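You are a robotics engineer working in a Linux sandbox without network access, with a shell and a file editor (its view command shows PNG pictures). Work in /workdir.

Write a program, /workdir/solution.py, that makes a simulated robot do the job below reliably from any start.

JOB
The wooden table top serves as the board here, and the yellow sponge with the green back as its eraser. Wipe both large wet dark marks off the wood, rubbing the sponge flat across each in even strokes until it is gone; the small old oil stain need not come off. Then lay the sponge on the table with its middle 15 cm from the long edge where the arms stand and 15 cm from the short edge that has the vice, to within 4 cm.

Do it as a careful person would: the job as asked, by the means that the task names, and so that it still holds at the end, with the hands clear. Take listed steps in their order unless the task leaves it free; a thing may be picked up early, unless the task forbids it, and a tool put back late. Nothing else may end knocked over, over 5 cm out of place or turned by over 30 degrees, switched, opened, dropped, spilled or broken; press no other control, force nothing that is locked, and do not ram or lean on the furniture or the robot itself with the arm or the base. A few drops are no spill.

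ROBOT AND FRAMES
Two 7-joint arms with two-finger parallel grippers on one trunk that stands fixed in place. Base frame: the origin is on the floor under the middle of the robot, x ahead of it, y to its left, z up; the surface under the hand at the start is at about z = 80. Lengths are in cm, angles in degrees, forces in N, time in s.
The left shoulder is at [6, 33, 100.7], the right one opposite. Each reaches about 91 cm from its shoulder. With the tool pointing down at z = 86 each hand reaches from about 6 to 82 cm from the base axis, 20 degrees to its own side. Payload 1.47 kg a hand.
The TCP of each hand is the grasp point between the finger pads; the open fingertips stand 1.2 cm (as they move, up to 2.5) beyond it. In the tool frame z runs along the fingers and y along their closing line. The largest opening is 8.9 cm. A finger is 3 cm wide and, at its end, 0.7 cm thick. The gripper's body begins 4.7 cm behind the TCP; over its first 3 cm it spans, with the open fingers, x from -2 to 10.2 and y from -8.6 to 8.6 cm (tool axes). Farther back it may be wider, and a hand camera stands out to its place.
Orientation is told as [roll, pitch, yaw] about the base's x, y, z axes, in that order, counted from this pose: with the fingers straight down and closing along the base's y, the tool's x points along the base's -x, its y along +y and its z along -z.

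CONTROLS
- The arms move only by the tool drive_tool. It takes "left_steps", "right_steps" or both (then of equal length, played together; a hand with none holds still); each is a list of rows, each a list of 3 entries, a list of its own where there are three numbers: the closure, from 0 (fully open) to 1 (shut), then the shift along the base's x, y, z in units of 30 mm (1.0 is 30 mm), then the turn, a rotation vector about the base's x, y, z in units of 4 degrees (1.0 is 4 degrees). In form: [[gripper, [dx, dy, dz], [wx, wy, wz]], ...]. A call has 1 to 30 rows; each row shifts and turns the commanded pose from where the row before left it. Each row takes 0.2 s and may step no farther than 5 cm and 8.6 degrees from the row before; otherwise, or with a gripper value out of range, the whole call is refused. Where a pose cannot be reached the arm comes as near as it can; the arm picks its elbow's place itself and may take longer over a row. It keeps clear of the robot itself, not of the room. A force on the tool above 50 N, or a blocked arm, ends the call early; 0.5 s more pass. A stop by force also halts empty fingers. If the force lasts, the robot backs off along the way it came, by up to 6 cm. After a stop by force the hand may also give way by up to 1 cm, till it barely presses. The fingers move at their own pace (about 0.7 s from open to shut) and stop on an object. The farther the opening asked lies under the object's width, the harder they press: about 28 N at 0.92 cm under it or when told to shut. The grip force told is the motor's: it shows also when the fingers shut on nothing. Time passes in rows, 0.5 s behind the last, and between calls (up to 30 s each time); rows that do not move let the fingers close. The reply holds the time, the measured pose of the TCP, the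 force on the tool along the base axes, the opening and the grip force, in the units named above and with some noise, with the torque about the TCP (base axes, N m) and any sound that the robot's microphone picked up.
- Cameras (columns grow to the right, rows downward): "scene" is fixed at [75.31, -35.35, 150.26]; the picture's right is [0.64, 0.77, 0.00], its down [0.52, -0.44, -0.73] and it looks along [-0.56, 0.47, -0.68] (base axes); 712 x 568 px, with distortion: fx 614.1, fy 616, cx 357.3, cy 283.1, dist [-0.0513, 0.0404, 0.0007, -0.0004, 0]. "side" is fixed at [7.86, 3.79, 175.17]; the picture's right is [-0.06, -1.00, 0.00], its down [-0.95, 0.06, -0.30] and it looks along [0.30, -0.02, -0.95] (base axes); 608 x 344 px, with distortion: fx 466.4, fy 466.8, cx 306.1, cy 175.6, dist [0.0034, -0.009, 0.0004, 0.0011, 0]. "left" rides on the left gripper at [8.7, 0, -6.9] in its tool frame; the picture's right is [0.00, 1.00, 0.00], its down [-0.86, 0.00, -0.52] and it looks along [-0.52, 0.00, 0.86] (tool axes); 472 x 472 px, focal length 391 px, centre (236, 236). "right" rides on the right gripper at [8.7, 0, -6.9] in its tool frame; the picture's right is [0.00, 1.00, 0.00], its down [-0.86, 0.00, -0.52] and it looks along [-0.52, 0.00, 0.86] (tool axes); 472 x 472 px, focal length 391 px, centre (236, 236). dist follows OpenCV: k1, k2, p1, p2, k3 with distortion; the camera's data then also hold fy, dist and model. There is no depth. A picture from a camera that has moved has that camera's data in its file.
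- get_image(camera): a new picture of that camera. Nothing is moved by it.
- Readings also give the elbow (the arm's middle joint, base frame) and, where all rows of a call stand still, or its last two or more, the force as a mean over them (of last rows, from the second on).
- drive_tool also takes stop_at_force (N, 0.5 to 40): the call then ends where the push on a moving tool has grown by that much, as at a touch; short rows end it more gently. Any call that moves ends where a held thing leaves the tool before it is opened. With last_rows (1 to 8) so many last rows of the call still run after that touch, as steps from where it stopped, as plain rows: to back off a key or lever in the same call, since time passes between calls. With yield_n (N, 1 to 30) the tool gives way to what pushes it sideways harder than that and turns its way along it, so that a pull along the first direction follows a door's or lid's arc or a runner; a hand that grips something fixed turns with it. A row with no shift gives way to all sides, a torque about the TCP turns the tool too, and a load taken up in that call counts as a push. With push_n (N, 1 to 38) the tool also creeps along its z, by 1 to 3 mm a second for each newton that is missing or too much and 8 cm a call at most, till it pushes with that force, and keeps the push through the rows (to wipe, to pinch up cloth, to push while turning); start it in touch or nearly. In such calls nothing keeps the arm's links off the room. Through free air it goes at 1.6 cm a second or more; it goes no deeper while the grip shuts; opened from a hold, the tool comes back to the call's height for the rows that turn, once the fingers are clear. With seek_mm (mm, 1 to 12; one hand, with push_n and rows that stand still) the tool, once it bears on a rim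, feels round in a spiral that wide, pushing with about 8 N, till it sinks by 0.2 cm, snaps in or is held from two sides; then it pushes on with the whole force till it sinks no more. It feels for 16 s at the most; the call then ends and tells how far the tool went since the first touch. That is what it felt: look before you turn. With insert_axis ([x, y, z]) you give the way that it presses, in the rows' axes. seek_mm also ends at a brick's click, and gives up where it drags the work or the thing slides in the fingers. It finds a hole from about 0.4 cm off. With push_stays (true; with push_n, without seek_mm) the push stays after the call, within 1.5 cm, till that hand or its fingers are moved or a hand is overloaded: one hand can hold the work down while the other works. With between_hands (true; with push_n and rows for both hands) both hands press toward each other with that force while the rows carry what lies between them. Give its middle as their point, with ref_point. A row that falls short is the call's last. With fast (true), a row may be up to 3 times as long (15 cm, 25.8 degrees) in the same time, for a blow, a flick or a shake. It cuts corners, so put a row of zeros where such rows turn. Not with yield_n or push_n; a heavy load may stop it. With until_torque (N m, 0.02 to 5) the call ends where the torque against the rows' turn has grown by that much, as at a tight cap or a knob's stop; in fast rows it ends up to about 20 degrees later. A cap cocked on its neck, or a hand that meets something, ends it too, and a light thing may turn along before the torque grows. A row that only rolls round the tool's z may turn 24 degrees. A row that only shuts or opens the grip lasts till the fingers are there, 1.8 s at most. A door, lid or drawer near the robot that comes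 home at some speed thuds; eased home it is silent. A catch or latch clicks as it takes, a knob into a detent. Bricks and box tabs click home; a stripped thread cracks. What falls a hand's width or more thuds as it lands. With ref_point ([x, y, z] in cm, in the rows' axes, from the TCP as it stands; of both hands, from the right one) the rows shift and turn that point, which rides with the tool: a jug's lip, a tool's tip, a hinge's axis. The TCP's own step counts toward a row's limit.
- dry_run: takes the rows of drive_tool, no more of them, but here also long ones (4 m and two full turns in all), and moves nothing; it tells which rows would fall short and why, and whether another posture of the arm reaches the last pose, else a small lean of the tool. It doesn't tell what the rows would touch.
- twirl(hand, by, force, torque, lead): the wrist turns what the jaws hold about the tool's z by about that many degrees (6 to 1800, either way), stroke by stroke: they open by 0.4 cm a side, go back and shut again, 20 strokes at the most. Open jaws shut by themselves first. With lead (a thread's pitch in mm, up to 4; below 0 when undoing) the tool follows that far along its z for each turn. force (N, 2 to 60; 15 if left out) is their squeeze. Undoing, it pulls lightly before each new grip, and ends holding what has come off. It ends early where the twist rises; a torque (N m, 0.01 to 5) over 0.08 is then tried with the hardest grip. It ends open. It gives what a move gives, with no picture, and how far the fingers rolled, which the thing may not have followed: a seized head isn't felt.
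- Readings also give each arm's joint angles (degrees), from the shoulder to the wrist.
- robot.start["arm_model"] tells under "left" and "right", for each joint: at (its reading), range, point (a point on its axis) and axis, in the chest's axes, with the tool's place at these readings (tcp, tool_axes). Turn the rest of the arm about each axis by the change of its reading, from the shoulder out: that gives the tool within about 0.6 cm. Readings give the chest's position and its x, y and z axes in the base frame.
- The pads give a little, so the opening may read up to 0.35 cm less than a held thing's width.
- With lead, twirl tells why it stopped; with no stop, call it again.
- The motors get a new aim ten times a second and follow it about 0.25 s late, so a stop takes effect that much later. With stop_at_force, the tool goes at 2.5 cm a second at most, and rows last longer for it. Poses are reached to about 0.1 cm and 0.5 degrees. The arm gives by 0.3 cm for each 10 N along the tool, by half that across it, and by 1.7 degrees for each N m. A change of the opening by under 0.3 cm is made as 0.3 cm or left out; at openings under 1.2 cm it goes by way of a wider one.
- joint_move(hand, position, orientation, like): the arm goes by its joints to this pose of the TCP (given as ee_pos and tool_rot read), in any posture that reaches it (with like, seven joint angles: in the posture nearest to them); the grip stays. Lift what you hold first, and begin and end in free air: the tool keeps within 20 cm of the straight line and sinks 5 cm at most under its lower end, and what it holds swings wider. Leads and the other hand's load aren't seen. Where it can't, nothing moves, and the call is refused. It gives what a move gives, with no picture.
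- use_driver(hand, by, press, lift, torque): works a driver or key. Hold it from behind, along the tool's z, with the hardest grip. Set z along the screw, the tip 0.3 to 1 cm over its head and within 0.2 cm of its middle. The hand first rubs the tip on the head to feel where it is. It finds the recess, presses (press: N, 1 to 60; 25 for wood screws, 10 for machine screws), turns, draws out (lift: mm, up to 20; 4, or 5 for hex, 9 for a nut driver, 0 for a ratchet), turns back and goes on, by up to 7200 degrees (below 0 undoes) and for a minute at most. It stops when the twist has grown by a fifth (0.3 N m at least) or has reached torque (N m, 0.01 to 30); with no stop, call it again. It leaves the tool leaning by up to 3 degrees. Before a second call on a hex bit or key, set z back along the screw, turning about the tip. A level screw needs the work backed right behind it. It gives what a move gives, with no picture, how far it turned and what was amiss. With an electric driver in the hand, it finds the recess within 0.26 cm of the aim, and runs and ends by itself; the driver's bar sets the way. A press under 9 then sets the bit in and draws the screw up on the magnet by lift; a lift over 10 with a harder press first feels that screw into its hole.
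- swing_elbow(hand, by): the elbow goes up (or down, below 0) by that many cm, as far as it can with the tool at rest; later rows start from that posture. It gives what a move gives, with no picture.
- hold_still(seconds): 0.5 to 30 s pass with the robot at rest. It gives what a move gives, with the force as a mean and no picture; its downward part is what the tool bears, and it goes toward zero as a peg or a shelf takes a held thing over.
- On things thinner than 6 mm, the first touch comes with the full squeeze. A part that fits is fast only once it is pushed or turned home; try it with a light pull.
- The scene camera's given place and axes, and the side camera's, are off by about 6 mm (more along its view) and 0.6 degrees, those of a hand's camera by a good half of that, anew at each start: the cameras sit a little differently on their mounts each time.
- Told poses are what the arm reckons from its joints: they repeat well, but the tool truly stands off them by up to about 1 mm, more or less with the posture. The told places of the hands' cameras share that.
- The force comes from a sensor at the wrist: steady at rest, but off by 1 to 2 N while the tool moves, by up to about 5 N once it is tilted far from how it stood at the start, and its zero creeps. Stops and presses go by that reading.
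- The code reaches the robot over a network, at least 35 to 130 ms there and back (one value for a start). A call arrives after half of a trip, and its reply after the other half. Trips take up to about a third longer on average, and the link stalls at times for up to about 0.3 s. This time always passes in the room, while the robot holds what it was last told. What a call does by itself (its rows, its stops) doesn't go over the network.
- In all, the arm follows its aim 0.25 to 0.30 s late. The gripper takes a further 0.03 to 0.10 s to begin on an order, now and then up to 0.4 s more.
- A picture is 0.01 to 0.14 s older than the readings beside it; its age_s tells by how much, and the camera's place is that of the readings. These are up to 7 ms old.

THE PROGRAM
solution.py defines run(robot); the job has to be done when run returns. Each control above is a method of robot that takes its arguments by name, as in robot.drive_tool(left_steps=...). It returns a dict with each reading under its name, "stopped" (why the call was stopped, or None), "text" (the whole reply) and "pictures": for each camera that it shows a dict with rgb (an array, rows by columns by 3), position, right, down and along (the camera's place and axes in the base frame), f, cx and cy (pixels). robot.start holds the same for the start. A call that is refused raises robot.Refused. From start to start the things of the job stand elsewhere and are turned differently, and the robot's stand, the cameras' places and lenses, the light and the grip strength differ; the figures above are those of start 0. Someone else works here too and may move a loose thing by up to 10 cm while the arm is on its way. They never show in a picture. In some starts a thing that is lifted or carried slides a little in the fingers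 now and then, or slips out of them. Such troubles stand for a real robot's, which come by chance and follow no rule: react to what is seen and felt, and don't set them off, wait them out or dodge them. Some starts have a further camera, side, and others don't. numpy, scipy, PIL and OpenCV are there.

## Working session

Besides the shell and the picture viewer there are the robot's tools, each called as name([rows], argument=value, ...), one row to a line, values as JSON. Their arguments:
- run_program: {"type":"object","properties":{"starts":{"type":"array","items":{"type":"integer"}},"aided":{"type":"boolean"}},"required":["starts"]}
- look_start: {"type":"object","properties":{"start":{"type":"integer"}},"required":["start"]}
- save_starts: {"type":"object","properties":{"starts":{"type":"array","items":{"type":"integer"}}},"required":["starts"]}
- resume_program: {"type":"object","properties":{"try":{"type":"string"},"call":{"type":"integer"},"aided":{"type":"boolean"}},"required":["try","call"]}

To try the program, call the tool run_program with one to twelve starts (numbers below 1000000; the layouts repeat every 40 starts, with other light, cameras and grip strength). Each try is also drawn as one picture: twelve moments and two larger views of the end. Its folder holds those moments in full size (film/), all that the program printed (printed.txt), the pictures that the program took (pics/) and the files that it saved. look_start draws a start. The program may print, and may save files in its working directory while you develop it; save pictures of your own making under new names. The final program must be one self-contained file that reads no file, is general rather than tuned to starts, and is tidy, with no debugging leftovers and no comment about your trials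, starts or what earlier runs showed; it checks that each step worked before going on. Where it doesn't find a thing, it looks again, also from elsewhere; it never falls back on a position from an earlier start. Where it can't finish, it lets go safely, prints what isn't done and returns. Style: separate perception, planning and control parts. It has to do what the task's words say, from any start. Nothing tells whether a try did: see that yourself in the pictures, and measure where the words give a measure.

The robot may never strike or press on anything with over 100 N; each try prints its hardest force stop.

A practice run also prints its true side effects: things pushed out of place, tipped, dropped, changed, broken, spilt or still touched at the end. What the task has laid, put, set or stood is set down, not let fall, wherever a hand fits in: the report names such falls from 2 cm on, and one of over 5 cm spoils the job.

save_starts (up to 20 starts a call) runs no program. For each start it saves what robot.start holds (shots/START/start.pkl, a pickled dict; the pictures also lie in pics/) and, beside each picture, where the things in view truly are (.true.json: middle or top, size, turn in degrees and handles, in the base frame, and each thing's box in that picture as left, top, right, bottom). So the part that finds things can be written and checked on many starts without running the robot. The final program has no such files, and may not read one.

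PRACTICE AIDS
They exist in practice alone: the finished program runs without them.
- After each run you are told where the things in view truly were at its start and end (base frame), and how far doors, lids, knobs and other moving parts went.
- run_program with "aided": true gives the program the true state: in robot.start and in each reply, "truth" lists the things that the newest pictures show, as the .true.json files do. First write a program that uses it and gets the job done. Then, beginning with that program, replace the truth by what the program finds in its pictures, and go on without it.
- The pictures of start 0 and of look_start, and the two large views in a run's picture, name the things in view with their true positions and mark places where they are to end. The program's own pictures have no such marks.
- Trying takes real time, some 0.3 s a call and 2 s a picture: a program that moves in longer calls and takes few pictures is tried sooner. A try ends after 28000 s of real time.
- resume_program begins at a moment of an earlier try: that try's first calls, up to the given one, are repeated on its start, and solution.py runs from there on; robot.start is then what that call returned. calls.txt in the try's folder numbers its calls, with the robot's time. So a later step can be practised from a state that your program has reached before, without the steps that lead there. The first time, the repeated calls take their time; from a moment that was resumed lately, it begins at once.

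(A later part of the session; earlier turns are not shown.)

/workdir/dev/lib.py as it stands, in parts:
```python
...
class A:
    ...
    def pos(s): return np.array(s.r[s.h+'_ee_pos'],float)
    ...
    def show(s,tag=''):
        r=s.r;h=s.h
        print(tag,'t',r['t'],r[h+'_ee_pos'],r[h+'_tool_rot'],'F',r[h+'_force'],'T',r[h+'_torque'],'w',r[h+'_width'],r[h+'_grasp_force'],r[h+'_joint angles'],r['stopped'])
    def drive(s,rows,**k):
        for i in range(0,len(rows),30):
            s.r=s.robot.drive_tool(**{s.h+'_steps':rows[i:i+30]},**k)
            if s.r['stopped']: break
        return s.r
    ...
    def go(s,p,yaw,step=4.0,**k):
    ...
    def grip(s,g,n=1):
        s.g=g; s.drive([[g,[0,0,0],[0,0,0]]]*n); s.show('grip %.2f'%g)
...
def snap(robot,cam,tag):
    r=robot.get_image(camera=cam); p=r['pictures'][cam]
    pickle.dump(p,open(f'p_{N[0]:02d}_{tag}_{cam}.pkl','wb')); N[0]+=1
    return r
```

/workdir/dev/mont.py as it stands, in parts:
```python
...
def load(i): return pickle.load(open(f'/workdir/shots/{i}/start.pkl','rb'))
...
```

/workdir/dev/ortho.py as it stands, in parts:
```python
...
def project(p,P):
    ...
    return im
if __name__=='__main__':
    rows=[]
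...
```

```bash
cd /workdir; ls runs runs/002_start0 runs/002_start0/*/; grep -v '^right_\|^chest\|^left_' runs/002_start0/printed.txt | cut -c1-900; cat runs/002_start0/calls.txt | cut -c1-150 | head -40
```

```text
runs:
002_start0

runs/002_start0:
calls.txt
film
film.png
p_00_a_left.pkl
p_01_a_scene.pkl
p_02_b_left.pkl
p_03_c_left.pkl
p_04_d_left.pkl
p_05_d_scene.pkl
p_06_e_left.pkl
p_07_f_left.pkl
p_08_f_scene.pkl
p_09_g_left.pkl
p_10_g_scene.pkl
p_11_h_scene.pkl
p_12_h_side.pkl
pics
printed.txt
solution.py

runs/002_start0/film/:
00_0s.png
01_8s.png
02_8s.png
03_8s.png
04_13s.png
05_17s.png
06_23s.png
07_28s.png
08_32s.png
09_32s.png
10_36s.png
11_36s.png

runs/002_start0/pics/:
000_left.json
000_left.png
000_right.json
000_right.png
000_scene.json
000_scene.png
000_side.json
000_side.png
005_left.json
005_left.png
006_scene.json
006_scene.png
008_left.json
008_left.png
010_left.json
010_left.png
017_left.json
017_left.png
018_scene.json
018_scene.png
021_left.json
021_left.png
027_left.json
027_left.png
028_scene.json
028_scene.png
030_left.json
030_left.png
031_scene.json
031_scene.png
035_scene.json
035_scene.png
036_side.json
036_side.png
[{'name': 'sponge', 'centre': [43.9, 23.8, 81.6], 'corners': [[49.3, 23.6, 80.3], [46.1, 28.7, 81.7], [38.5, 24.0, 82.9], [41.7, 18.9, 81.7]], 'top_z': 83.2}, {'name': 'vice jaw', 'centre': [62.0, 42.0, 87.0], 'moves': 'slides', 'axis': [0.0, 1.0, 0.0], 'now': -0.0, 'shut_open': [0.0, 8.0]}, {'name': 'vice screw bar', 'centre': [62.0, 49.5, 84.6], 'handles': [[62.0, 49.7, 84.6]], 'moves': 'turns', 'axis': [0.0, -1.0, 0.0], 'pivot': [62.0, 47.9, 84.6], 'now': -0.0, 'shut_open': [0.0, 200.0]}, {'name': 'blue padlock shackle', 'centre': [63.2, 2.9, 80.9], 'handles': [[62.2, 2.3, 80.9]], 'moves': 'slides', 'axis': [-0.91, -0.42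, 0.0], 'now': 0.01, 'shut_open': [0.0, 0.9]}, {'name': 'twenty-two millimetre spanner', 'centre': [53.8, -23.9, 80.4], 'size': [23.0, 4.6, 0.9], 'yaw': -88.0, 'tilt': 0, 'foot_top_z': [80.0, 80.9]}, {'name': 'blue padlock', 'centre': [66.2, 4.2, 80.9], 'size': [4.5, 1
-148.26648084658373
go t 3.0 [29.88, -35.03, 109.99] [0.1, 0.1, -90.1] F [-0.2, 0.6, -0.2] T [-0.07, -0.03, 0.01] w 8.88 0.1 [9.4, -46.7, -8.3, 132.4, -5.9, 93.9, -86.7] None
{'stopped': None, 'text': 'left hand would fall short: row 2 (row 2: joint 7 at its end (1 is at the shoulder); short by 33.2 cm and 0.0 degrees; no clear posture reaches the last pose from here)', 'left hand would fall short': 'row 2 (row 2: joint 7 at its end (1 is at the shoulder); short by 33.2 cm and 0.0 degrees; no clear posture reaches the last pose from here)', 'truth': [{'name': 'sponge', 'centre': [43.9, 23.8, 81.6], 'corners': [[49.3, 23.6, 80.3], [46.1, 28.7, 81.7], [38.5, 24.0, 82.9], [41.7, 18.9, 81.7]], 'top_z': 83.2}, {'name': 'vice jaw', 'centre': [62.0, 42.0, 87.0], 'moves': 'slides', 'axis': [0.0, 1.0, 0.0], 'now': -0.0, 'shut_open': [0.0, 8.0]}, {'name': 'vice screw bar', 'centre': [62.0, 49.5, 84.6], 'handles': [[62.0, 49.7, 84.6]], 'moves': 'turns', 'axis': [0.0, -1.0, 0.0], 'pivot': [62.0, 47.9, 84.6], 'now': -0.0, 'shut_open': [0.0, 200.0]}, {'name': 'twenty-two m
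go t 7.6 [43.96, 23.79, 104.96] [-0.2, 0.1, -148.2] F [0.1, 0.0, -0.1] T [-0.02, 0.01, 0.02] w 8.88 0.0 [-5.1, -18.0, 16.1, 120.8, 4.9, 76.6, 40.9] None
t: 7.6
left joints allow a turn about the tool's z of: [220.0, -140.0]
go t 9.2 [43.88, 23.79, 92.06] [-0.2, 0.1, -148.0] F [-0.2, 0.0, -0.2] T [0.0, -0.04, 0.0] w 8.88 0.0 [-4.6, -12.5, 17.7, 137.6, 4.5, 54.5, 42.1] None
go t 10.9 [43.88, 23.82, 83.37] [-0.2, 0.0, -148.6] F [-0.1, 0.0, 0.0] T [0.01, -0.02, 0.01] w 8.88 0.0 [-4.9, -2.2, 18.6, 143.9, 0.9, 38.4, 44.5] None
grip 0.28 t 12.3 [43.89, 23.82, 83.42] [-0.2, 0.1, -148.5] F [-0.1, -0.1, 0.5] T [0.0, -0.02, 0.01] w 6.39 0.5 [-4.9, -2.3, 18.6, 143.9, 0.9, 38.4, 44.5] None
grip 0.33 t 13.3 [43.91, 23.78, 83.5] [-0.2, 0.1, -148.5] F [0.0, -0.2, 1.7] T [0.02, 0.0, 0.01] w 6.0 3.2 [-4.8, -2.4, 18.6, 143.9, 1.0, 38.5, 44.4] None
grip 0.38 t 14.5 [43.92, 23.78, 83.5] [-0.1, 0.1, -148.5] F [-0.1, -0.1, 2.8] T [0.0, 0.0, 0.0] w 5.67 4.7 [-4.8, -2.4, 18.6, 143.9, 1.0, 38.4, 44.5] None
grip 0.43 t 15.5 [43.95, 23.77, 83.54] [-0.1, 0.1, -148.5] F [-0.3, 0.0, 3.4] T [0.0, 0.0, 0.0] w 5.28 5.4 [-4.8, -2.4, 18.6, 143.8, 1.0, 38.5, 44.5] None
grip 0.48 t 16.6 [43.91, 23.82, 83.6] [0.0, 0.2, -148.5] F [-0.1, -0.3, 3.9] T [0.0, 0.01, 0.0] w 4.83 6.5 [-4.9, -2.7, 18.6, 144.0, 1.1, 38.5, 44.3] None
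  corr t 17.8 [43.86, 23.79, 86.79] [-0.1, 0.2, -148.6] F [0.2, 0.1, -0.2] T [-0.02, 0.02, 0.0] w 4.8 5.7 [-4.5, -7.1, 18.2, 142.1, 2.9, 44.6, 42.9] None
go t 18.6 [43.9, 23.81, 86.98] [0.0, -0.3, -148.0] F [0.1, -0.1, -0.5] T [0.02, 0.01, -0.01] w 4.8 5.2 [-4.6, -7.1, 18.0, 141.7, 3.5, 45.3, 42.8] None
go t 20.2 [40.98, 22.0, 87.05] [0.0, -0.2, -179.9] F [0.1, 0.1, -0.2] T [-0.02, 0.01, 0.01] w 4.8 5.6 [0.5, -11.7, 16.9, 146.1, 4.9, 45.5, 13.8] None
touch t 22.9 [41.09, 21.98, 83.88] [0.0, -0.3, -179.7] F [-0.5, 0.0, 1.0] T [0.0, -0.04, 0.0] w 4.8 6.5 [0.2, -7.0, 17.4, 147.9, 3.5, 39.2, 15.0] stopped in row 10 (left hand): the force on the tool changed by as much as was asked; the commanded pose now lies on the row's line, as far along as the tool got
t: 22.9
left joints allow a turn about the tool's z of: [190.0, -160.0]
stopped in row 10 (left hand): the force on the tool changed by as much as was asked; the commanded pose now lies on the row's line, as far along as the tool got
push t 25.1 [41.07, 22.01, 83.65] [0.0, -0.2, -179.7] F [-0.3, -0.2, 3.3] T [0.0, -0.04, 0.0] w 4.83 7.0 [0.2, -6.8, 17.4, 148.1, 3.4, 38.6, 15.1] None
t: 25.1
left joints allow a turn about the tool's z of: [190.0, -160.0]
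push t 27.3 [41.1, 21.95, 83.31] [0.1, 0.1, 179.9] F [-0.6, 0.7, 6.8] T [-0.02, 0.0, 0.01] w 4.89 7.8 [0.2, -6.4, 17.4, 148.5, 3.2, 37.4, 14.9] None
t: 27.3
left joints allow a turn about the tool's z of: [190.0, -160.0]
stroke t 31.4 [41.19, -1.82, 83.11] [-0.3, 0.0, -180.0] F [0.2, 5.2, 7.4] T [0.11, 0.02, 0.0] w 4.89 7.9 [18.7, 17.4, 27.0, 121.1, -11.6, 44.0, 53.1] None
t: 31.4
left joints allow a turn about the tool's z of: [260.0, -130.0]
  corr t 32.5 [41.05, -2.03, 86.78] [0.3, 0.0, -179.9] F [0.0, -0.1, -0.5] T [0.0, 0.0, 0.01] w 4.8 5.7 [17.7, 13.2, 28.3, 119.7, -8.0, 48.7, 50.8] None
go t 33.4 [41.17, -1.81, 87.08] [-0.5, -0.1, -180.0] F [0.0, -0.1, -0.6] T [0.01, 0.0, 0.0] w 4.8 5.1 [17.9, 13.2, 28.2, 119.0, -8.4, 50.0, 50.9] None
go t 35.6 [40.95, 28.06, 86.98] [-0.3, -0.1, -180.0] F [-0.3, -0.1, -0.1] T [0.02, -0.07, 0.01] w 4.8 5.8 [-0.5, -14.1, 8.7, 148.9, 2.6, 45.2, 6.2] None
1 3.0 s drive_tool
2 3.1 s dry_run
3 7.6 s drive_tool
4 7.7 s get_image
5 7.8 s get_image
6 9.2 s drive_tool
7 9.3 s get_image
8 10.9 s drive_tool
9 11.0 s get_image
10 12.3 s drive_tool
11 13.3 s drive_tool
12 14.5 s drive_tool
13 15.5 s drive_tool
14 16.6 s drive_tool
15 16.7 s get_image
16 16.8 s get_image
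17 17.8 s drive_tool
18 18.6 s drive_tool
19 18.8 s get_image
20 20.2 s drive_tool
21 22.9 s drive_tool
22 25.1 s drive_tool
23 27.3 s drive_tool
24 27.4 s get_image
25 27.5 s get_image
26 31.4 s drive_tool
27 31.4 s get_image
28 31.6 s get_image
29 32.5 s drive_tool
30 33.4 s drive_tool
31 35.6 s drive_tool
32 35.7 s get_image
33 35.8 s get_image
```

View /workdir/runs/002_start0/film.png

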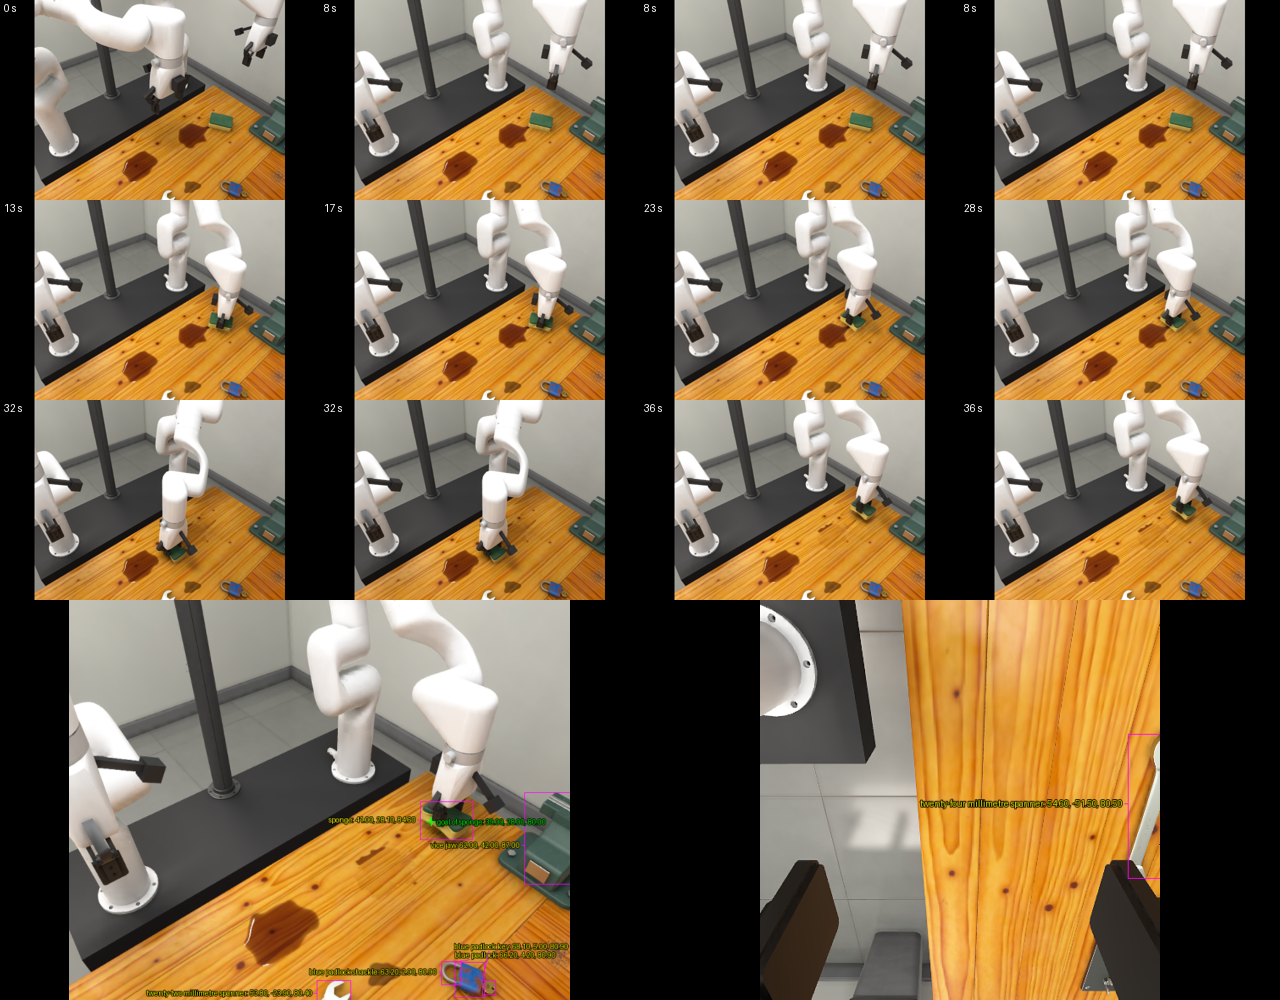

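```bash
cd /workdir; cat > dev/sheet.py <<'E'
import sys,cv2,numpy as np
def sheet(files,out,w=472,h=472,cols=4):
    ims=[]
    for f in files:
        im=cv2.imread(f) if isinstance(f,str) else f[1][:,:,::-1].copy()
        name=f if isinstance(f,str) else f[0]
        sc=min(w/im.shape[1],h/im.shape[0]); im=cv2.resize(im,None,fx=sc,fy=sc,interpolation=cv2.INTER_AREA)
        t=np.zeros((h,w,3),np.uint8); t[:im.shape[0],:im.shape[1]]=im[:h,:w]
        cv2.putText(t,name.split('/')[-1],(5,18),0,0.55,(255,255,0),2); ims.append(t)
    while len(ims)%cols: ims.append(np.zeros_like(ims[0]))
    cv2.imwrite(out,np.vstack([np.hstack(ims[k:k+cols]) for k in range(0,len(ims),cols)]))
if __name__=='__main__': sheet(sys.argv[1:],'/workdir/dev/s.png')
E
cd runs/002_start0/pics; python3 /workdir/dev/sheet.py 005_left.png 008_left.png 010_left.png 017_left.png 021_left.png 027_left.png 030_left.png 035_scene.png
```

```text
(no output)
```

View /workdir/dev/s.png

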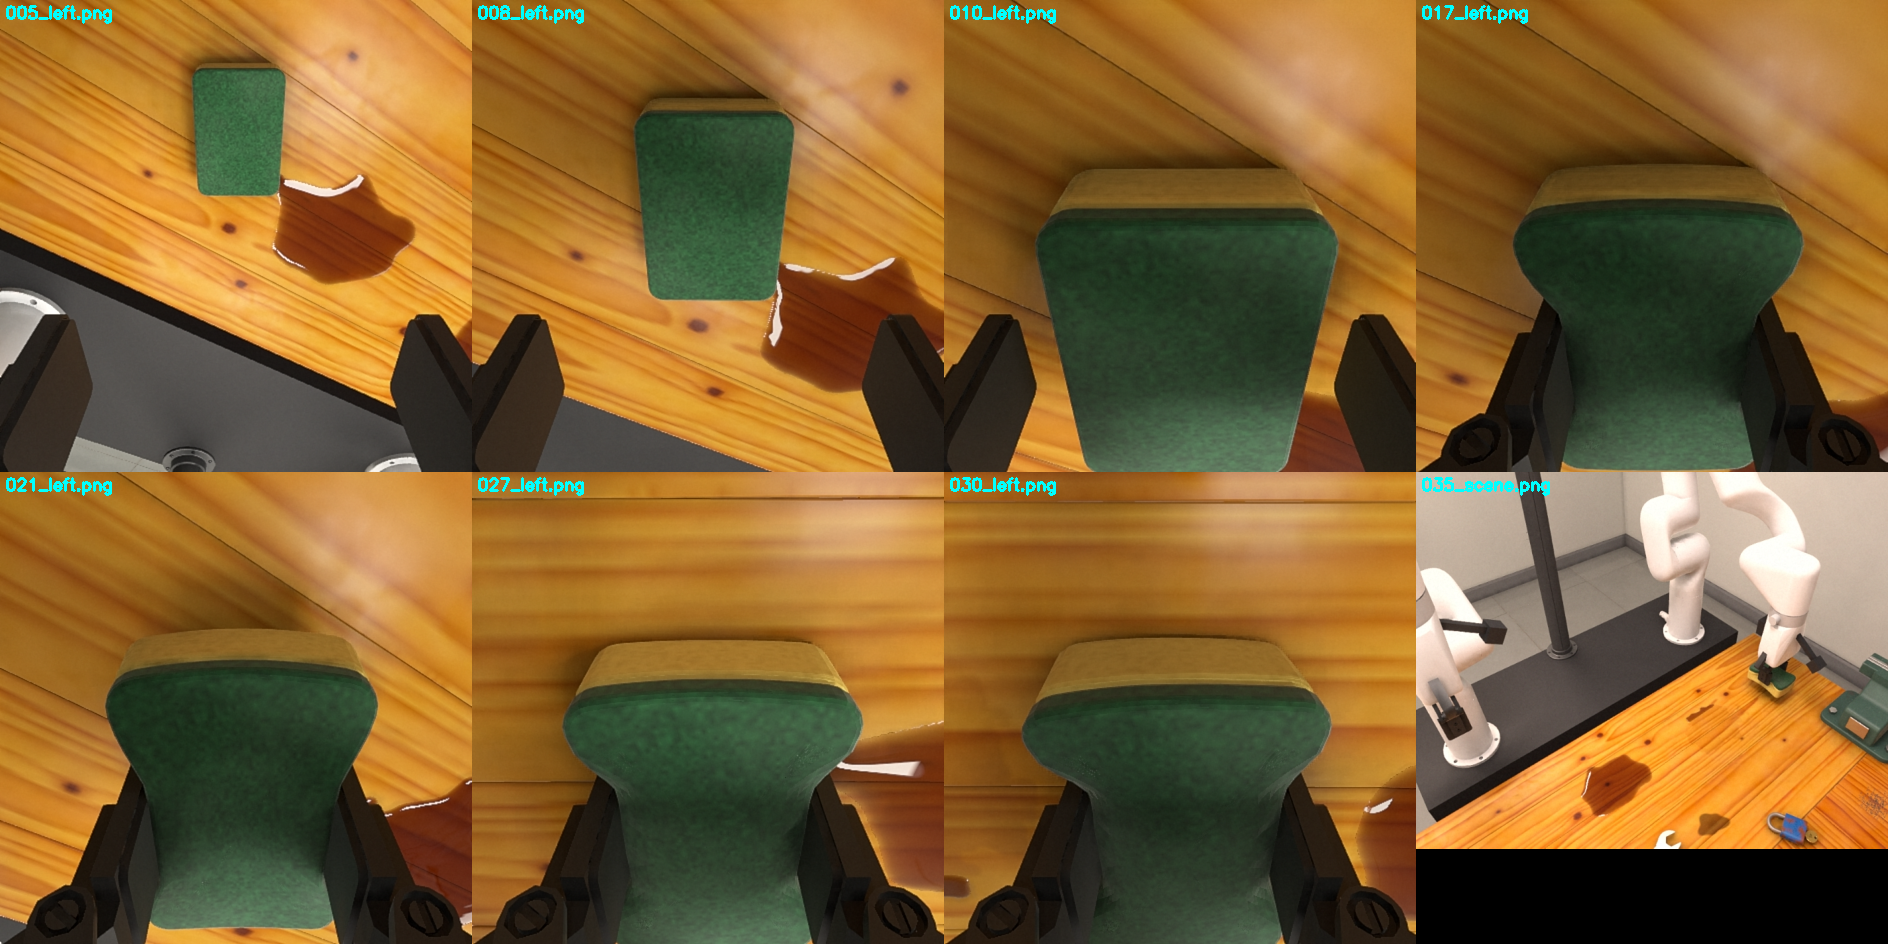

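View /workdir/runs/002_start0/pics/035_scene.png

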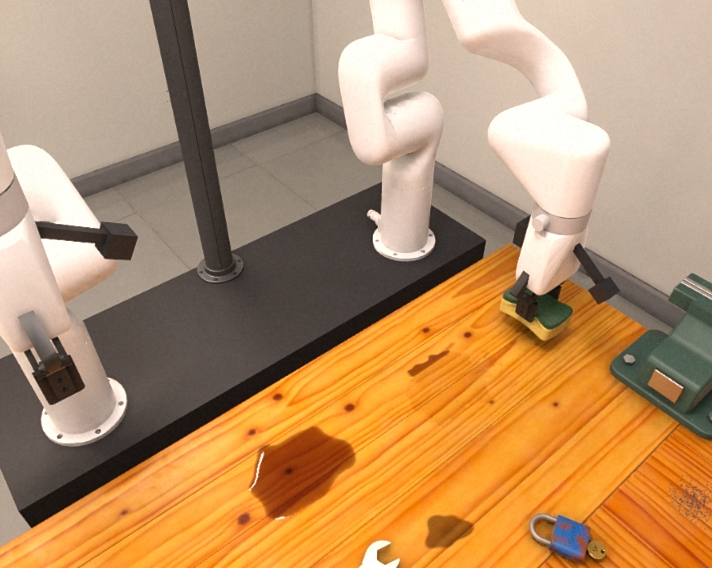

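```bash
cd /workdir; cat > dev/e2.py <<'E'
def run(robot):
    L=A(robot,'left');R=A(robot,'right')
    c=np.array([43.9,23.8]);yaw=-148.3
    R.go([30,-35,110],-90)
    L.go([c[0],c[1],105],yaw)
    L.go([c[0],c[1],83.8],yaw,step=3)
    L.grip(0.55)
    L.go([c[0],c[1],87],yaw,step=2)
    def look(tag):
        L.go([L.pos[0],L.pos[1],88],180)
        L.go([30,30,95],180)
        snap(robot,'scene',tag);snap(robot,'side',tag)
    look('0')
    def passes(y0,y1,xs,f):
        L.go([xs[0],y0,87],180)
        L.drive(L.rows([0,0,-5],step=0.4),stop_at_force=3);L.show('touch')
        L.drive([[L.g,[0,0,0],[0,0,0]]]*8,push_n=f);L.show('push')
        d=y1-y0
        for i,x in enumerate(xs):
            rows=(L.rows([x-xs[i-1],0,0],step=1.5) if i else [])+L.rows([0,d,0],step=1.5); d=-d
            L.drive(rows,push_n=f);L.show('stroke')
    for k in range(4):
        passes(20,0,[38,44],8); look('L%d'%k)
    for k in range(4):
        passes(-5,-23,[36.5,42],8); look('R%d'%k)
    robot.hold_still(seconds=30);look('w1')
    robot.hold_still(seconds=30);look('w2')
    L.go([39,28,87],180)
    L.drive(L.rows([0,0,-5],step=0.4),stop_at_force=2);L.show('touch')
    L.grip(0.0)
    L.go([39,28,105],180);snap(robot,'left','end')
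E
cat dev/lib.py dev/e2.py > solution.py
```

```text
(no output)
```

run_program(starts=[0], aided=true)

```text
start 0: the program ran to its end; ended at 238 s after 107 calls; force stops 0; side effects: none; picture: runs/003_start0/film.png
truly, at the start (base frame, cm): sponge middle [43.9, 23.8, 81.6]; vice jaw middle [62.0, 42.0, 87.0], slid to -0.0 (shut 0.0, open 8.0); vice screw bar middle [62.0, 49.5, 84.6], turned to -0.0 degrees (shut 0.0, open 200.0); blue padlock shackle middle [63.2, 2.9, 80.9], slid to 0.01 (shut 0.0, open 0.9); twenty-two millimetre spanner middle [53.8, -23.9, 80.4], turned -88.0 degrees; blue padlock middle [66.2, 4.2, 80.9], turned -65.0 degrees; blue padlock key middle [68.1, 5.0, 80.9], turned -65.0 degrees
truly, at the end (base frame, cm): sponge middle [39.0, 28.0, 81.6]; wooden table top top [67.5, -35.0, 80.0], turned -90.0 degrees; vice jaw middle [62.0, 42.0, 87.0], slid to -0.0 (shut 0.0, open 8.0); vice screw bar middle [62.0, 49.5, 84.6], turned to -0.0 degrees (shut 0.0, open 200.0); twenty-two millimetre spanner middle [53.8, -23.9, 80.4], turned -88.0 degrees; twenty-four millimetre spanner middle [54.6, -51.5, 80.5], turned 91.0 degrees; blue padlock shackle middle [63.2, 2.9, 80.9], slid to 0.01 (shut 0.0, open 0.9); blue padlock middle [66.2, 4.2, 80.9], turned -65.0 degrees; blue padlock key middle [68.1, 5.0, 80.9], turned -65.0 degrees
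truly, parts that move: vice jaw slides from 0 (shut) to 80 (open) mm: -0 at the start, -0 to -0 on the way, -0 at the end; vice screw bar turns from 0 (shut) to 200 (open) degrees: -0 at the start, -0 to -0 on the way, -0 at the end; blue padlock shackle slides from 0 (shut) to 9 (open) mm: 0.1 at the start, 0.1 to 0.1 on the way, 0.1 at the end; small padlock shackle slides from 0 (shut) to 8 (open) mm: 0.1 at the start, 0.1 to 0.1 on the way, 0.1 at the end
ke t 155.1 [36.76, -22.92, 83.75] [-0.4, -0.1, -179.8] F [0.1, 4.3, 6.7] T [0.16, -0.02, 0.0] w 4.32 8.1 [34.6, 47.5, 38.8, 79.2, -30.9, 64.4, 78.0] None
stroke t 158.9 [42.23, -5.46, 83.66] [0.6, 0.2, 179.9] F [0.0, -4.7, 6.9] T [-0.13, -0.01, 0.01] w 4.32 7.6 [8.1, 26.1, 41.8, 113.2, -22.7, 48.5, 62.1] None
  corr t 159.9 [42.15, -4.98, 87.43] [-0.1, 0.1, 180.0] F [0.1, 0.1, -0.3] T [-0.03, -0.01, 0.0] w 4.23 5.6 [6.5, 21.7, 43.7, 111.8, -18.7, 53.6, 59.5] None
go t 160.8 [42.24, -5.58, 88.02] [-0.1, 0.1, 179.9] F [-0.2, 0.0, -0.4] T [-0.01, -0.03, 0.0] w 4.23 5.5 [7.3, 22.1, 43.7, 110.2, -18.8, 54.9, 59.8] None
go t 163.4 [29.95, 30.09, 95.03] [0.5, -0.1, 179.8] F [-0.2, 0.3, -0.6] T [-0.04, -0.03, 0.0] w 4.23 5.7 [-8.5, -49.3, 12.7, 157.9, 10.6, 71.0, -3.8] None
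  corr t 195.2 [30.04, 30.14, 87.99] [0.2, -0.4, -179.6] F [-0.2, -0.1, -0.4] T [0.0, -0.03, 0.01] w 4.23 5.2 [-7.6, -43.3, 15.2, 166.7, 12.7, 56.6, -3.1] None
go t 196.1 [29.93, 30.03, 88.0] [-0.2, 0.1, 179.9] F [-0.3, -0.1, -0.4] T [0.0, -0.05, 0.0] w 4.23 5.3 [-7.2, -44.1, 15.5, 167.2, 12.6, 56.5, -3.1] None
go t 197.1 [29.95, 30.0, 94.91] [-0.2, 0.1, 179.9] F [-0.1, 0.1, -0.5] T [-0.03, -0.02, 0.0] w 4.23 5.3 [-7.8, -49.4, 12.8, 158.2, 10.1, 70.7, -2.8] None
go t 228.9 [29.99, 29.96, 88.07] [-0.2, -0.1, 179.9] F [-0.4, -0.2, -0.2] T [0.0, -0.08, -0.01] w 4.23 5.1 [-6.7, -43.7, 15.1, 166.9, 12.2, 56.6, -2.6] None
  corr t 230.0 [29.97, 30.08, 95.02] [-0.2, 0.5, -179.6] F [-0.5, -0.3, -0.7] T [0.03, -0.07, -0.01] w 4.23 4.9 [-8.5, -49.8, 13.3, 158.2, 10.6, 70.7, -2.9] None
go t 230.8 [30.12, 29.95, 94.98] [-0.2, -0.4, 179.8] F [0.0, -0.2, -0.4] T [0.0, 0.0, -0.01] w 4.23 5.6 [-8.5, -48.5, 13.4, 157.5, 10.4, 70.9, -3.2] None
go t 232.7 [38.93, 28.02, 86.98] [0.1, -0.2, 179.8] F [-0.6, -0.1, -0.3] T [0.02, -0.09, 0.0] w 4.23 5.2 [-11.4, -19.1, 20.2, 152.4, 9.2, 46.2, 1.2] None
touch t 234.9 [39.0, 28.02, 84.69] [0.2, -0.1, 179.8] F [-0.3, -0.4, 0.9] T [0.04, -0.07, -0.01] w 4.23 6.3 [-11.6, -15.6, 20.8, 154.0, 8.6, 41.1, 1.9] stopped in row 8 (left hand): the force on the tool changed by as much as was asked; the commanded pose now lies on the row's line, as far along as the tool got
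grip 0.00 t 236.1 [38.97, 28.03, 84.67] [0.2, -0.2, 179.9] F [-0.4, -0.2, 0.2] T [0.01, -0.08, -0.01] w 8.88 0.0 [-11.6, -15.6, 20.8, 154.0, 8.6, 41.1, 1.8] None
go t 237.9 [38.99, 27.96, 105.08] [0.2, -0.1, 179.9] F [0.0, -0.4, -0.1] T [0.04, -0.01, 0.0] w 8.88 0.1 [-10.5, -29.6, 14.9, 129.8, 7.6, 79.1, 0.9] None
```

```bash
cd /workdir/dev; grep -v '^go\|corr' ../runs/003_start0/printed.txt | cut -c1-130 | head -24; cat > res.py <<'E'
import glob,pickle,sys,numpy as np,cv2
from ortho import project
from sheet import sheet
def o(p,x0=28,x1=52,y0=-28,y1=24,res=0.11):
    X,Y=np.meshgrid(np.arange(x1,x0,-res),np.arange(y1,y0,-res),indexing='ij')
    u,v=project(p,np.stack([X,Y,np.full_like(X,80)],-1))
    return cv2.remap(p['rgb'],u.astype('f4'),v.astype('f4'),cv2.INTER_LINEAR)
fs=sorted(glob.glob(sys.argv[1]+'/p_*_scene.pkl'))
ims=[o(pickle.load(open(f,'rb'))) for f in fs]
out=[]
for f,im in zip(fs,ims):
    d=cv2.GaussianBlur(im.astype('f4')-ims[-1],(0,0),2)
    out+= [(f,im),('diff x6',np.clip(128+6*d,0,255).astype('u1'))]
sheet(out,'s.png',w=472,h=220,cols=4)
E
python3 res.py ../runs/003_start0
```

```text
grip 0.55 t 10.9 [43.97, 23.85, 84.15] [0.1, 0.1, -148.1] F [-0.8, -0.3, 4.3] T [0.01, 0.02, 0.0] w 4.29 7.5 [-4.8, -3.4, 18.5, 14
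touch t 19.9 [38.05, 19.96, 84.53] [-0.2, -0.1, -179.9] F [0.2, -0.2, 1.9] T [0.0, 0.01, 0.0] w 4.23 6.2 [-0.6, -12.9, 23.3, 151.7
push t 22.1 [38.11, 19.97, 83.99] [-0.1, 0.0, -179.9] F [-0.3, -0.2, 6.0] T [0.01, 0.04, 0.0] w 4.32 8.2 [-0.7, -12.0, 23.5, 152.1
stroke t 25.5 [38.15, 0.24, 83.58] [-0.5, 0.1, 179.9] F [-0.3, 5.1, 7.5] T [0.16, 0.01, 0.01] w 4.32 8.7 [11.6, 11.3, 34.5, 128.9,
stroke t 29.8 [44.2, 19.61, 83.54] [0.4, 0.5, 179.5] F [0.0, -5.5, 8.4] T [-0.2, 0.0, 0.01] w 4.32 8.0 [-5.5, -0.1, 24.7, 141.4, 0
touch t 38.1 [38.07, 20.01, 84.52] [0.0, 0.1, -180.0] F [-0.2, 0.0, 1.8] T [0.0, 0.01, 0.01] w 4.23 6.1 [-2.9, -13.3, 25.6, 152.0,
push t 40.3 [38.1, 20.04, 84.01] [0.1, 0.3, -180.0] F [-0.1, 0.0, 5.6] T [0.0, 0.01, 0.01] w 4.32 7.4 [-3.0, -12.5, 25.8, 152.4, 8
stroke t 43.7 [38.15, 0.27, 83.6] [-0.4, 0.3, -179.8] F [0.4, 5.1, 7.7] T [0.18, 0.0, -0.01] w 4.32 8.7 [9.3, 11.4, 36.9, 129.2, -
stroke t 48.0 [44.18, 19.63, 83.6] [0.4, 0.4, 179.6] F [0.2, -5.3, 7.5] T [-0.16, -0.02, 0.01] w 4.32 7.7 [-8.0, -0.3, 27.2, 141.5
touch t 57.1 [38.1, 20.0, 84.61] [-0.1, 0.0, -180.0] F [0.1, 0.1, 1.4] T [-0.01, -0.04, 0.0] w 4.23 5.9 [-5.2, -13.5, 27.9, 151.7,
push t 59.3 [38.13, 20.03, 84.02] [-0.1, 0.2, -180.0] F [-0.1, 0.0, 5.9] T [-0.03, -0.01, 0.01] w 4.32 7.6 [-5.3, -12.6, 28.1, 152
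stroke t 62.7 [38.11, 0.17, 83.67] [-0.5, 0.1, -179.8] F [0.1, 4.4, 6.9] T [0.16, 0.0, 0.01] w 4.32 8.1 [7.3, 11.9, 39.0, 128.8, -
stroke t 66.9 [44.2, 19.67, 83.59] [0.4, 0.3, 179.8] F [-0.1, -5.4, 7.7] T [-0.15, -0.02, 0.01] w 4.32 8.3 [-10.3, -0.2, 29.4, 141
touch t 74.6 [38.09, 20.06, 84.52] [-0.2, -0.1, 179.9] F [-0.3, -0.1, 1.8] T [0.02, -0.03, 0.01] w 4.23 6.4 [-7.2, -13.5, 30.0, 15
push t 76.8 [38.11, 20.11, 84.02] [-0.2, 0.1, 179.9] F [-0.7, -0.2, 6.1] T [-0.02, -0.03, 0.01] w 4.32 7.7 [-7.3, -12.8, 30.1, 152
stroke t 80.3 [38.12, 0.33, 83.67] [-0.6, 0.2, -179.8] F [-0.1, 5.0, 7.2] T [0.1, 0.01, 0.0] w 4.32 8.1 [5.3, 12.0, 41.0, 129.0, -
stroke t 84.5 [44.17, 19.75, 83.61] [0.2, 0.4, 179.9] F [0.1, -4.9, 7.7] T [-0.18, -0.04, 0.01] w 4.32 8.0 [-12.4, -0.4, 31.4, 141
touch t 93.1 [36.59, -5.01, 84.59] [-0.1, 0.0, -179.5] F [0.1, 0.1, 1.6] T [0.0, 0.02, 0.0] w 4.23 6.0 [1.9, 20.1, 51.6, 121.7, -2
push t 95.3 [36.61, -5.07, 84.07] [0.0, 0.2, -179.5] F [-0.2, 0.5, 5.8] T [0.02, -0.03, 0.0] w 4.29 7.8 [2.5, 20.7, 50.9, 121.9, -
stroke t 98.4 [36.69, -22.88, 83.78] [-0.3, 0.1, -179.5] F [-0.3, 4.5, 7.0] T [0.13, -0.02, 0.01] w 4.32 7.7 [34.4, 47.4, 39.1, 79
stroke t 102.2 [42.12, -5.45, 83.64] [0.7, 0.5, -179.8] F [-0.3, -5.0, 7.6] T [-0.17, -0.08, 0.01] w 4.32 8.4 [7.8, 26.0, 42.2, 11
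touch t 112.0 [36.71, -5.05, 84.65] [-0.1, -0.1, -179.9] F [-0.1, 0.1, 1.2] T [-0.02, -0.07, 0.0] w 4.23 5.7 [2.3, 20.2, 51.2, 121
push t 114.2 [36.7, -5.1, 84.09] [0.0, 0.1, -179.8] F [0.4, 0.1, 5.5] T [0.02, -0.01, -0.01] w 4.29 7.6 [2.8, 20.8, 50.6, 121.7, -
stroke t 117.3 [36.71, -22.91, 83.76] [-0.4, 0.0, -179.7] F [-0.2, 4.8, 6.7] T [0.1, -0.05, -0.01] w 4.32 8.5 [34.6, 47.5, 38.8, 7
```

View /workdir/dev/s.png

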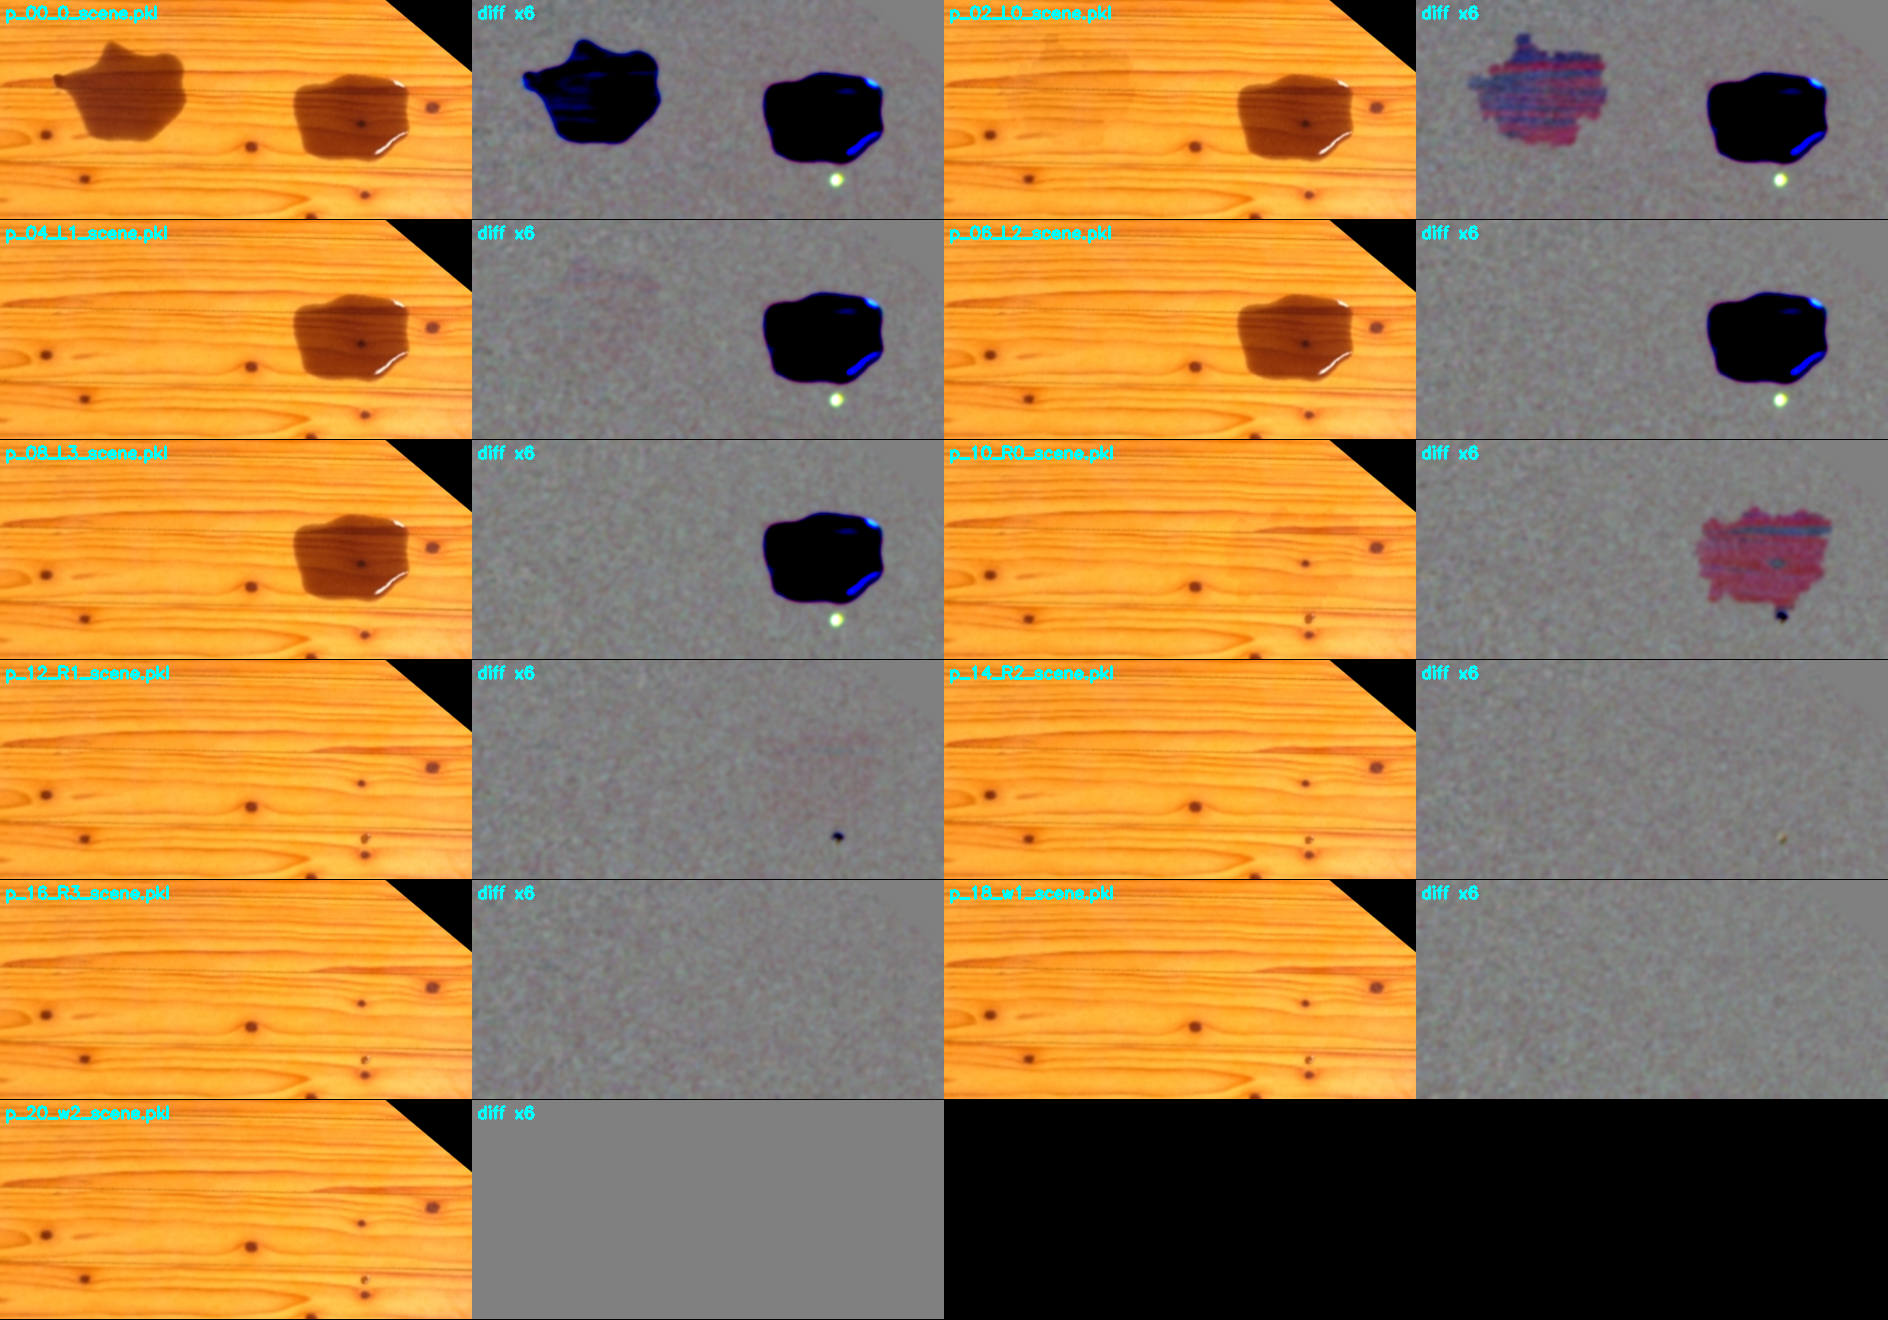

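```bash
cd /workdir; ls . dev runs; grep -v '^go\|corr' runs/003_start0/printed.txt | cut -c1-150 | tail -8; grep -A3 'would fall short' runs/002_start0/printed.txt | cut -c1-300 | head
```

```text
.:
dev
pics
runs
shots
solution.py
start0

dev:
e1.py
e2.py
lib.py
m_left_0.png
m_left_1.png
m_right_0.png
m_right_1.png
m_scene_0.png
m_scene_1.png
m_side_0.png
m_side_1.png
mont.py
o.png
ortho.py
res.py
s.png
sheet.py

runs:
002_start0
003_start0
stroke t 136.2 [36.66, -22.91, 83.78] [-0.3, -0.2, -179.5] F [-0.5, 4.1, 6.9] T [0.16, -0.06, -0.01] w 4.32 8.0 [34.5, 47.4, 38.9, 79.4, -30.9, 64.4, 
stroke t 140.0 [42.03, -5.41, 83.64] [0.7, 0.3, -179.9] F [0.1, -5.0, 7.7] T [-0.16, -0.04, 0.0] w 4.32 8.3 [7.9, 25.9, 42.0, 113.6, -22.7, 48.2, 62.4
touch t 149.8 [36.67, -5.06, 84.58] [-0.2, -0.2, -180.0] F [-0.4, 0.2, 1.8] T [-0.02, -0.04, 0.0] w 4.23 6.1 [2.5, 20.3, 51.0, 121.3, -21.3, 47.8, 66.
push t 152.1 [36.7, -5.09, 84.05] [0.0, -0.1, -179.9] F [-0.6, 0.3, 5.7] T [0.01, -0.01, 0.01] w 4.32 7.0 [2.9, 20.9, 50.4, 121.6, -22.0, 46.9, 66.9] 
stroke t 155.1 [36.76, -22.92, 83.75] [-0.4, -0.1, -179.8] F [0.1, 4.3, 6.7] T [0.16, -0.02, 0.0] w 4.32 8.1 [34.6, 47.5, 38.8, 79.2, -30.9, 64.4, 78.
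stroke t 158.9 [42.23, -5.46, 83.66] [0.6, 0.2, 179.9] F [0.0, -4.7, 6.9] T [-0.13, -0.01, 0.01] w 4.32 7.6 [8.1, 26.1, 41.8, 113.2, -22.7, 48.5, 62.1
touch t 234.9 [39.0, 28.02, 84.69] [0.2, -0.1, 179.8] F [-0.3, -0.4, 0.9] T [0.04, -0.07, -0.01] w 4.23 6.3 [-11.6, -15.6, 20.8, 154.0, 8.6, 41.1, 1.9
grip 0.00 t 236.1 [38.97, 28.03, 84.67] [0.2, -0.2, 179.9] F [-0.4, -0.2, 0.2] T [0.01, -0.08, -0.01] w 8.88 0.0 [-11.6, -15.6, 20.8, 154.0, 8.6, 41.1
{'stopped': None, 'text': 'left hand would fall short: row 2 (row 2: joint 7 at its end (1 is at the shoulder); short by 33.2 cm and 0.0 degrees; no clear posture reaches the last pose from here)', 'left hand would fall short': 'row 2 (row 2: joint 7 at its end (1 is at the shoulder); short by 33.2 
go t 7.6 [43.96, 23.79, 104.96] [-0.2, 0.1, -148.2] F [0.1, 0.0, -0.1] T [-0.02, 0.01, 0.02] w 8.88 0.0 [-5.1, -18.0, 16.1, 120.8, 4.9, 76.6, 40.9] None
t: 7.6
left_ee_pos: [43.96, 23.79, 104.96]
```

```bash
cd /workdir/dev; python3 - <<'E'
from mont import load
from sheet import sheet
sheet([(f'{i} right',load(i)['pictures']['right']['rgb']) for i in (1,2,3,7,8,9,12,14,16,17,18,19)],'s.png',w=380,h=380,cols=4)
E
```

```text
(no output)
```

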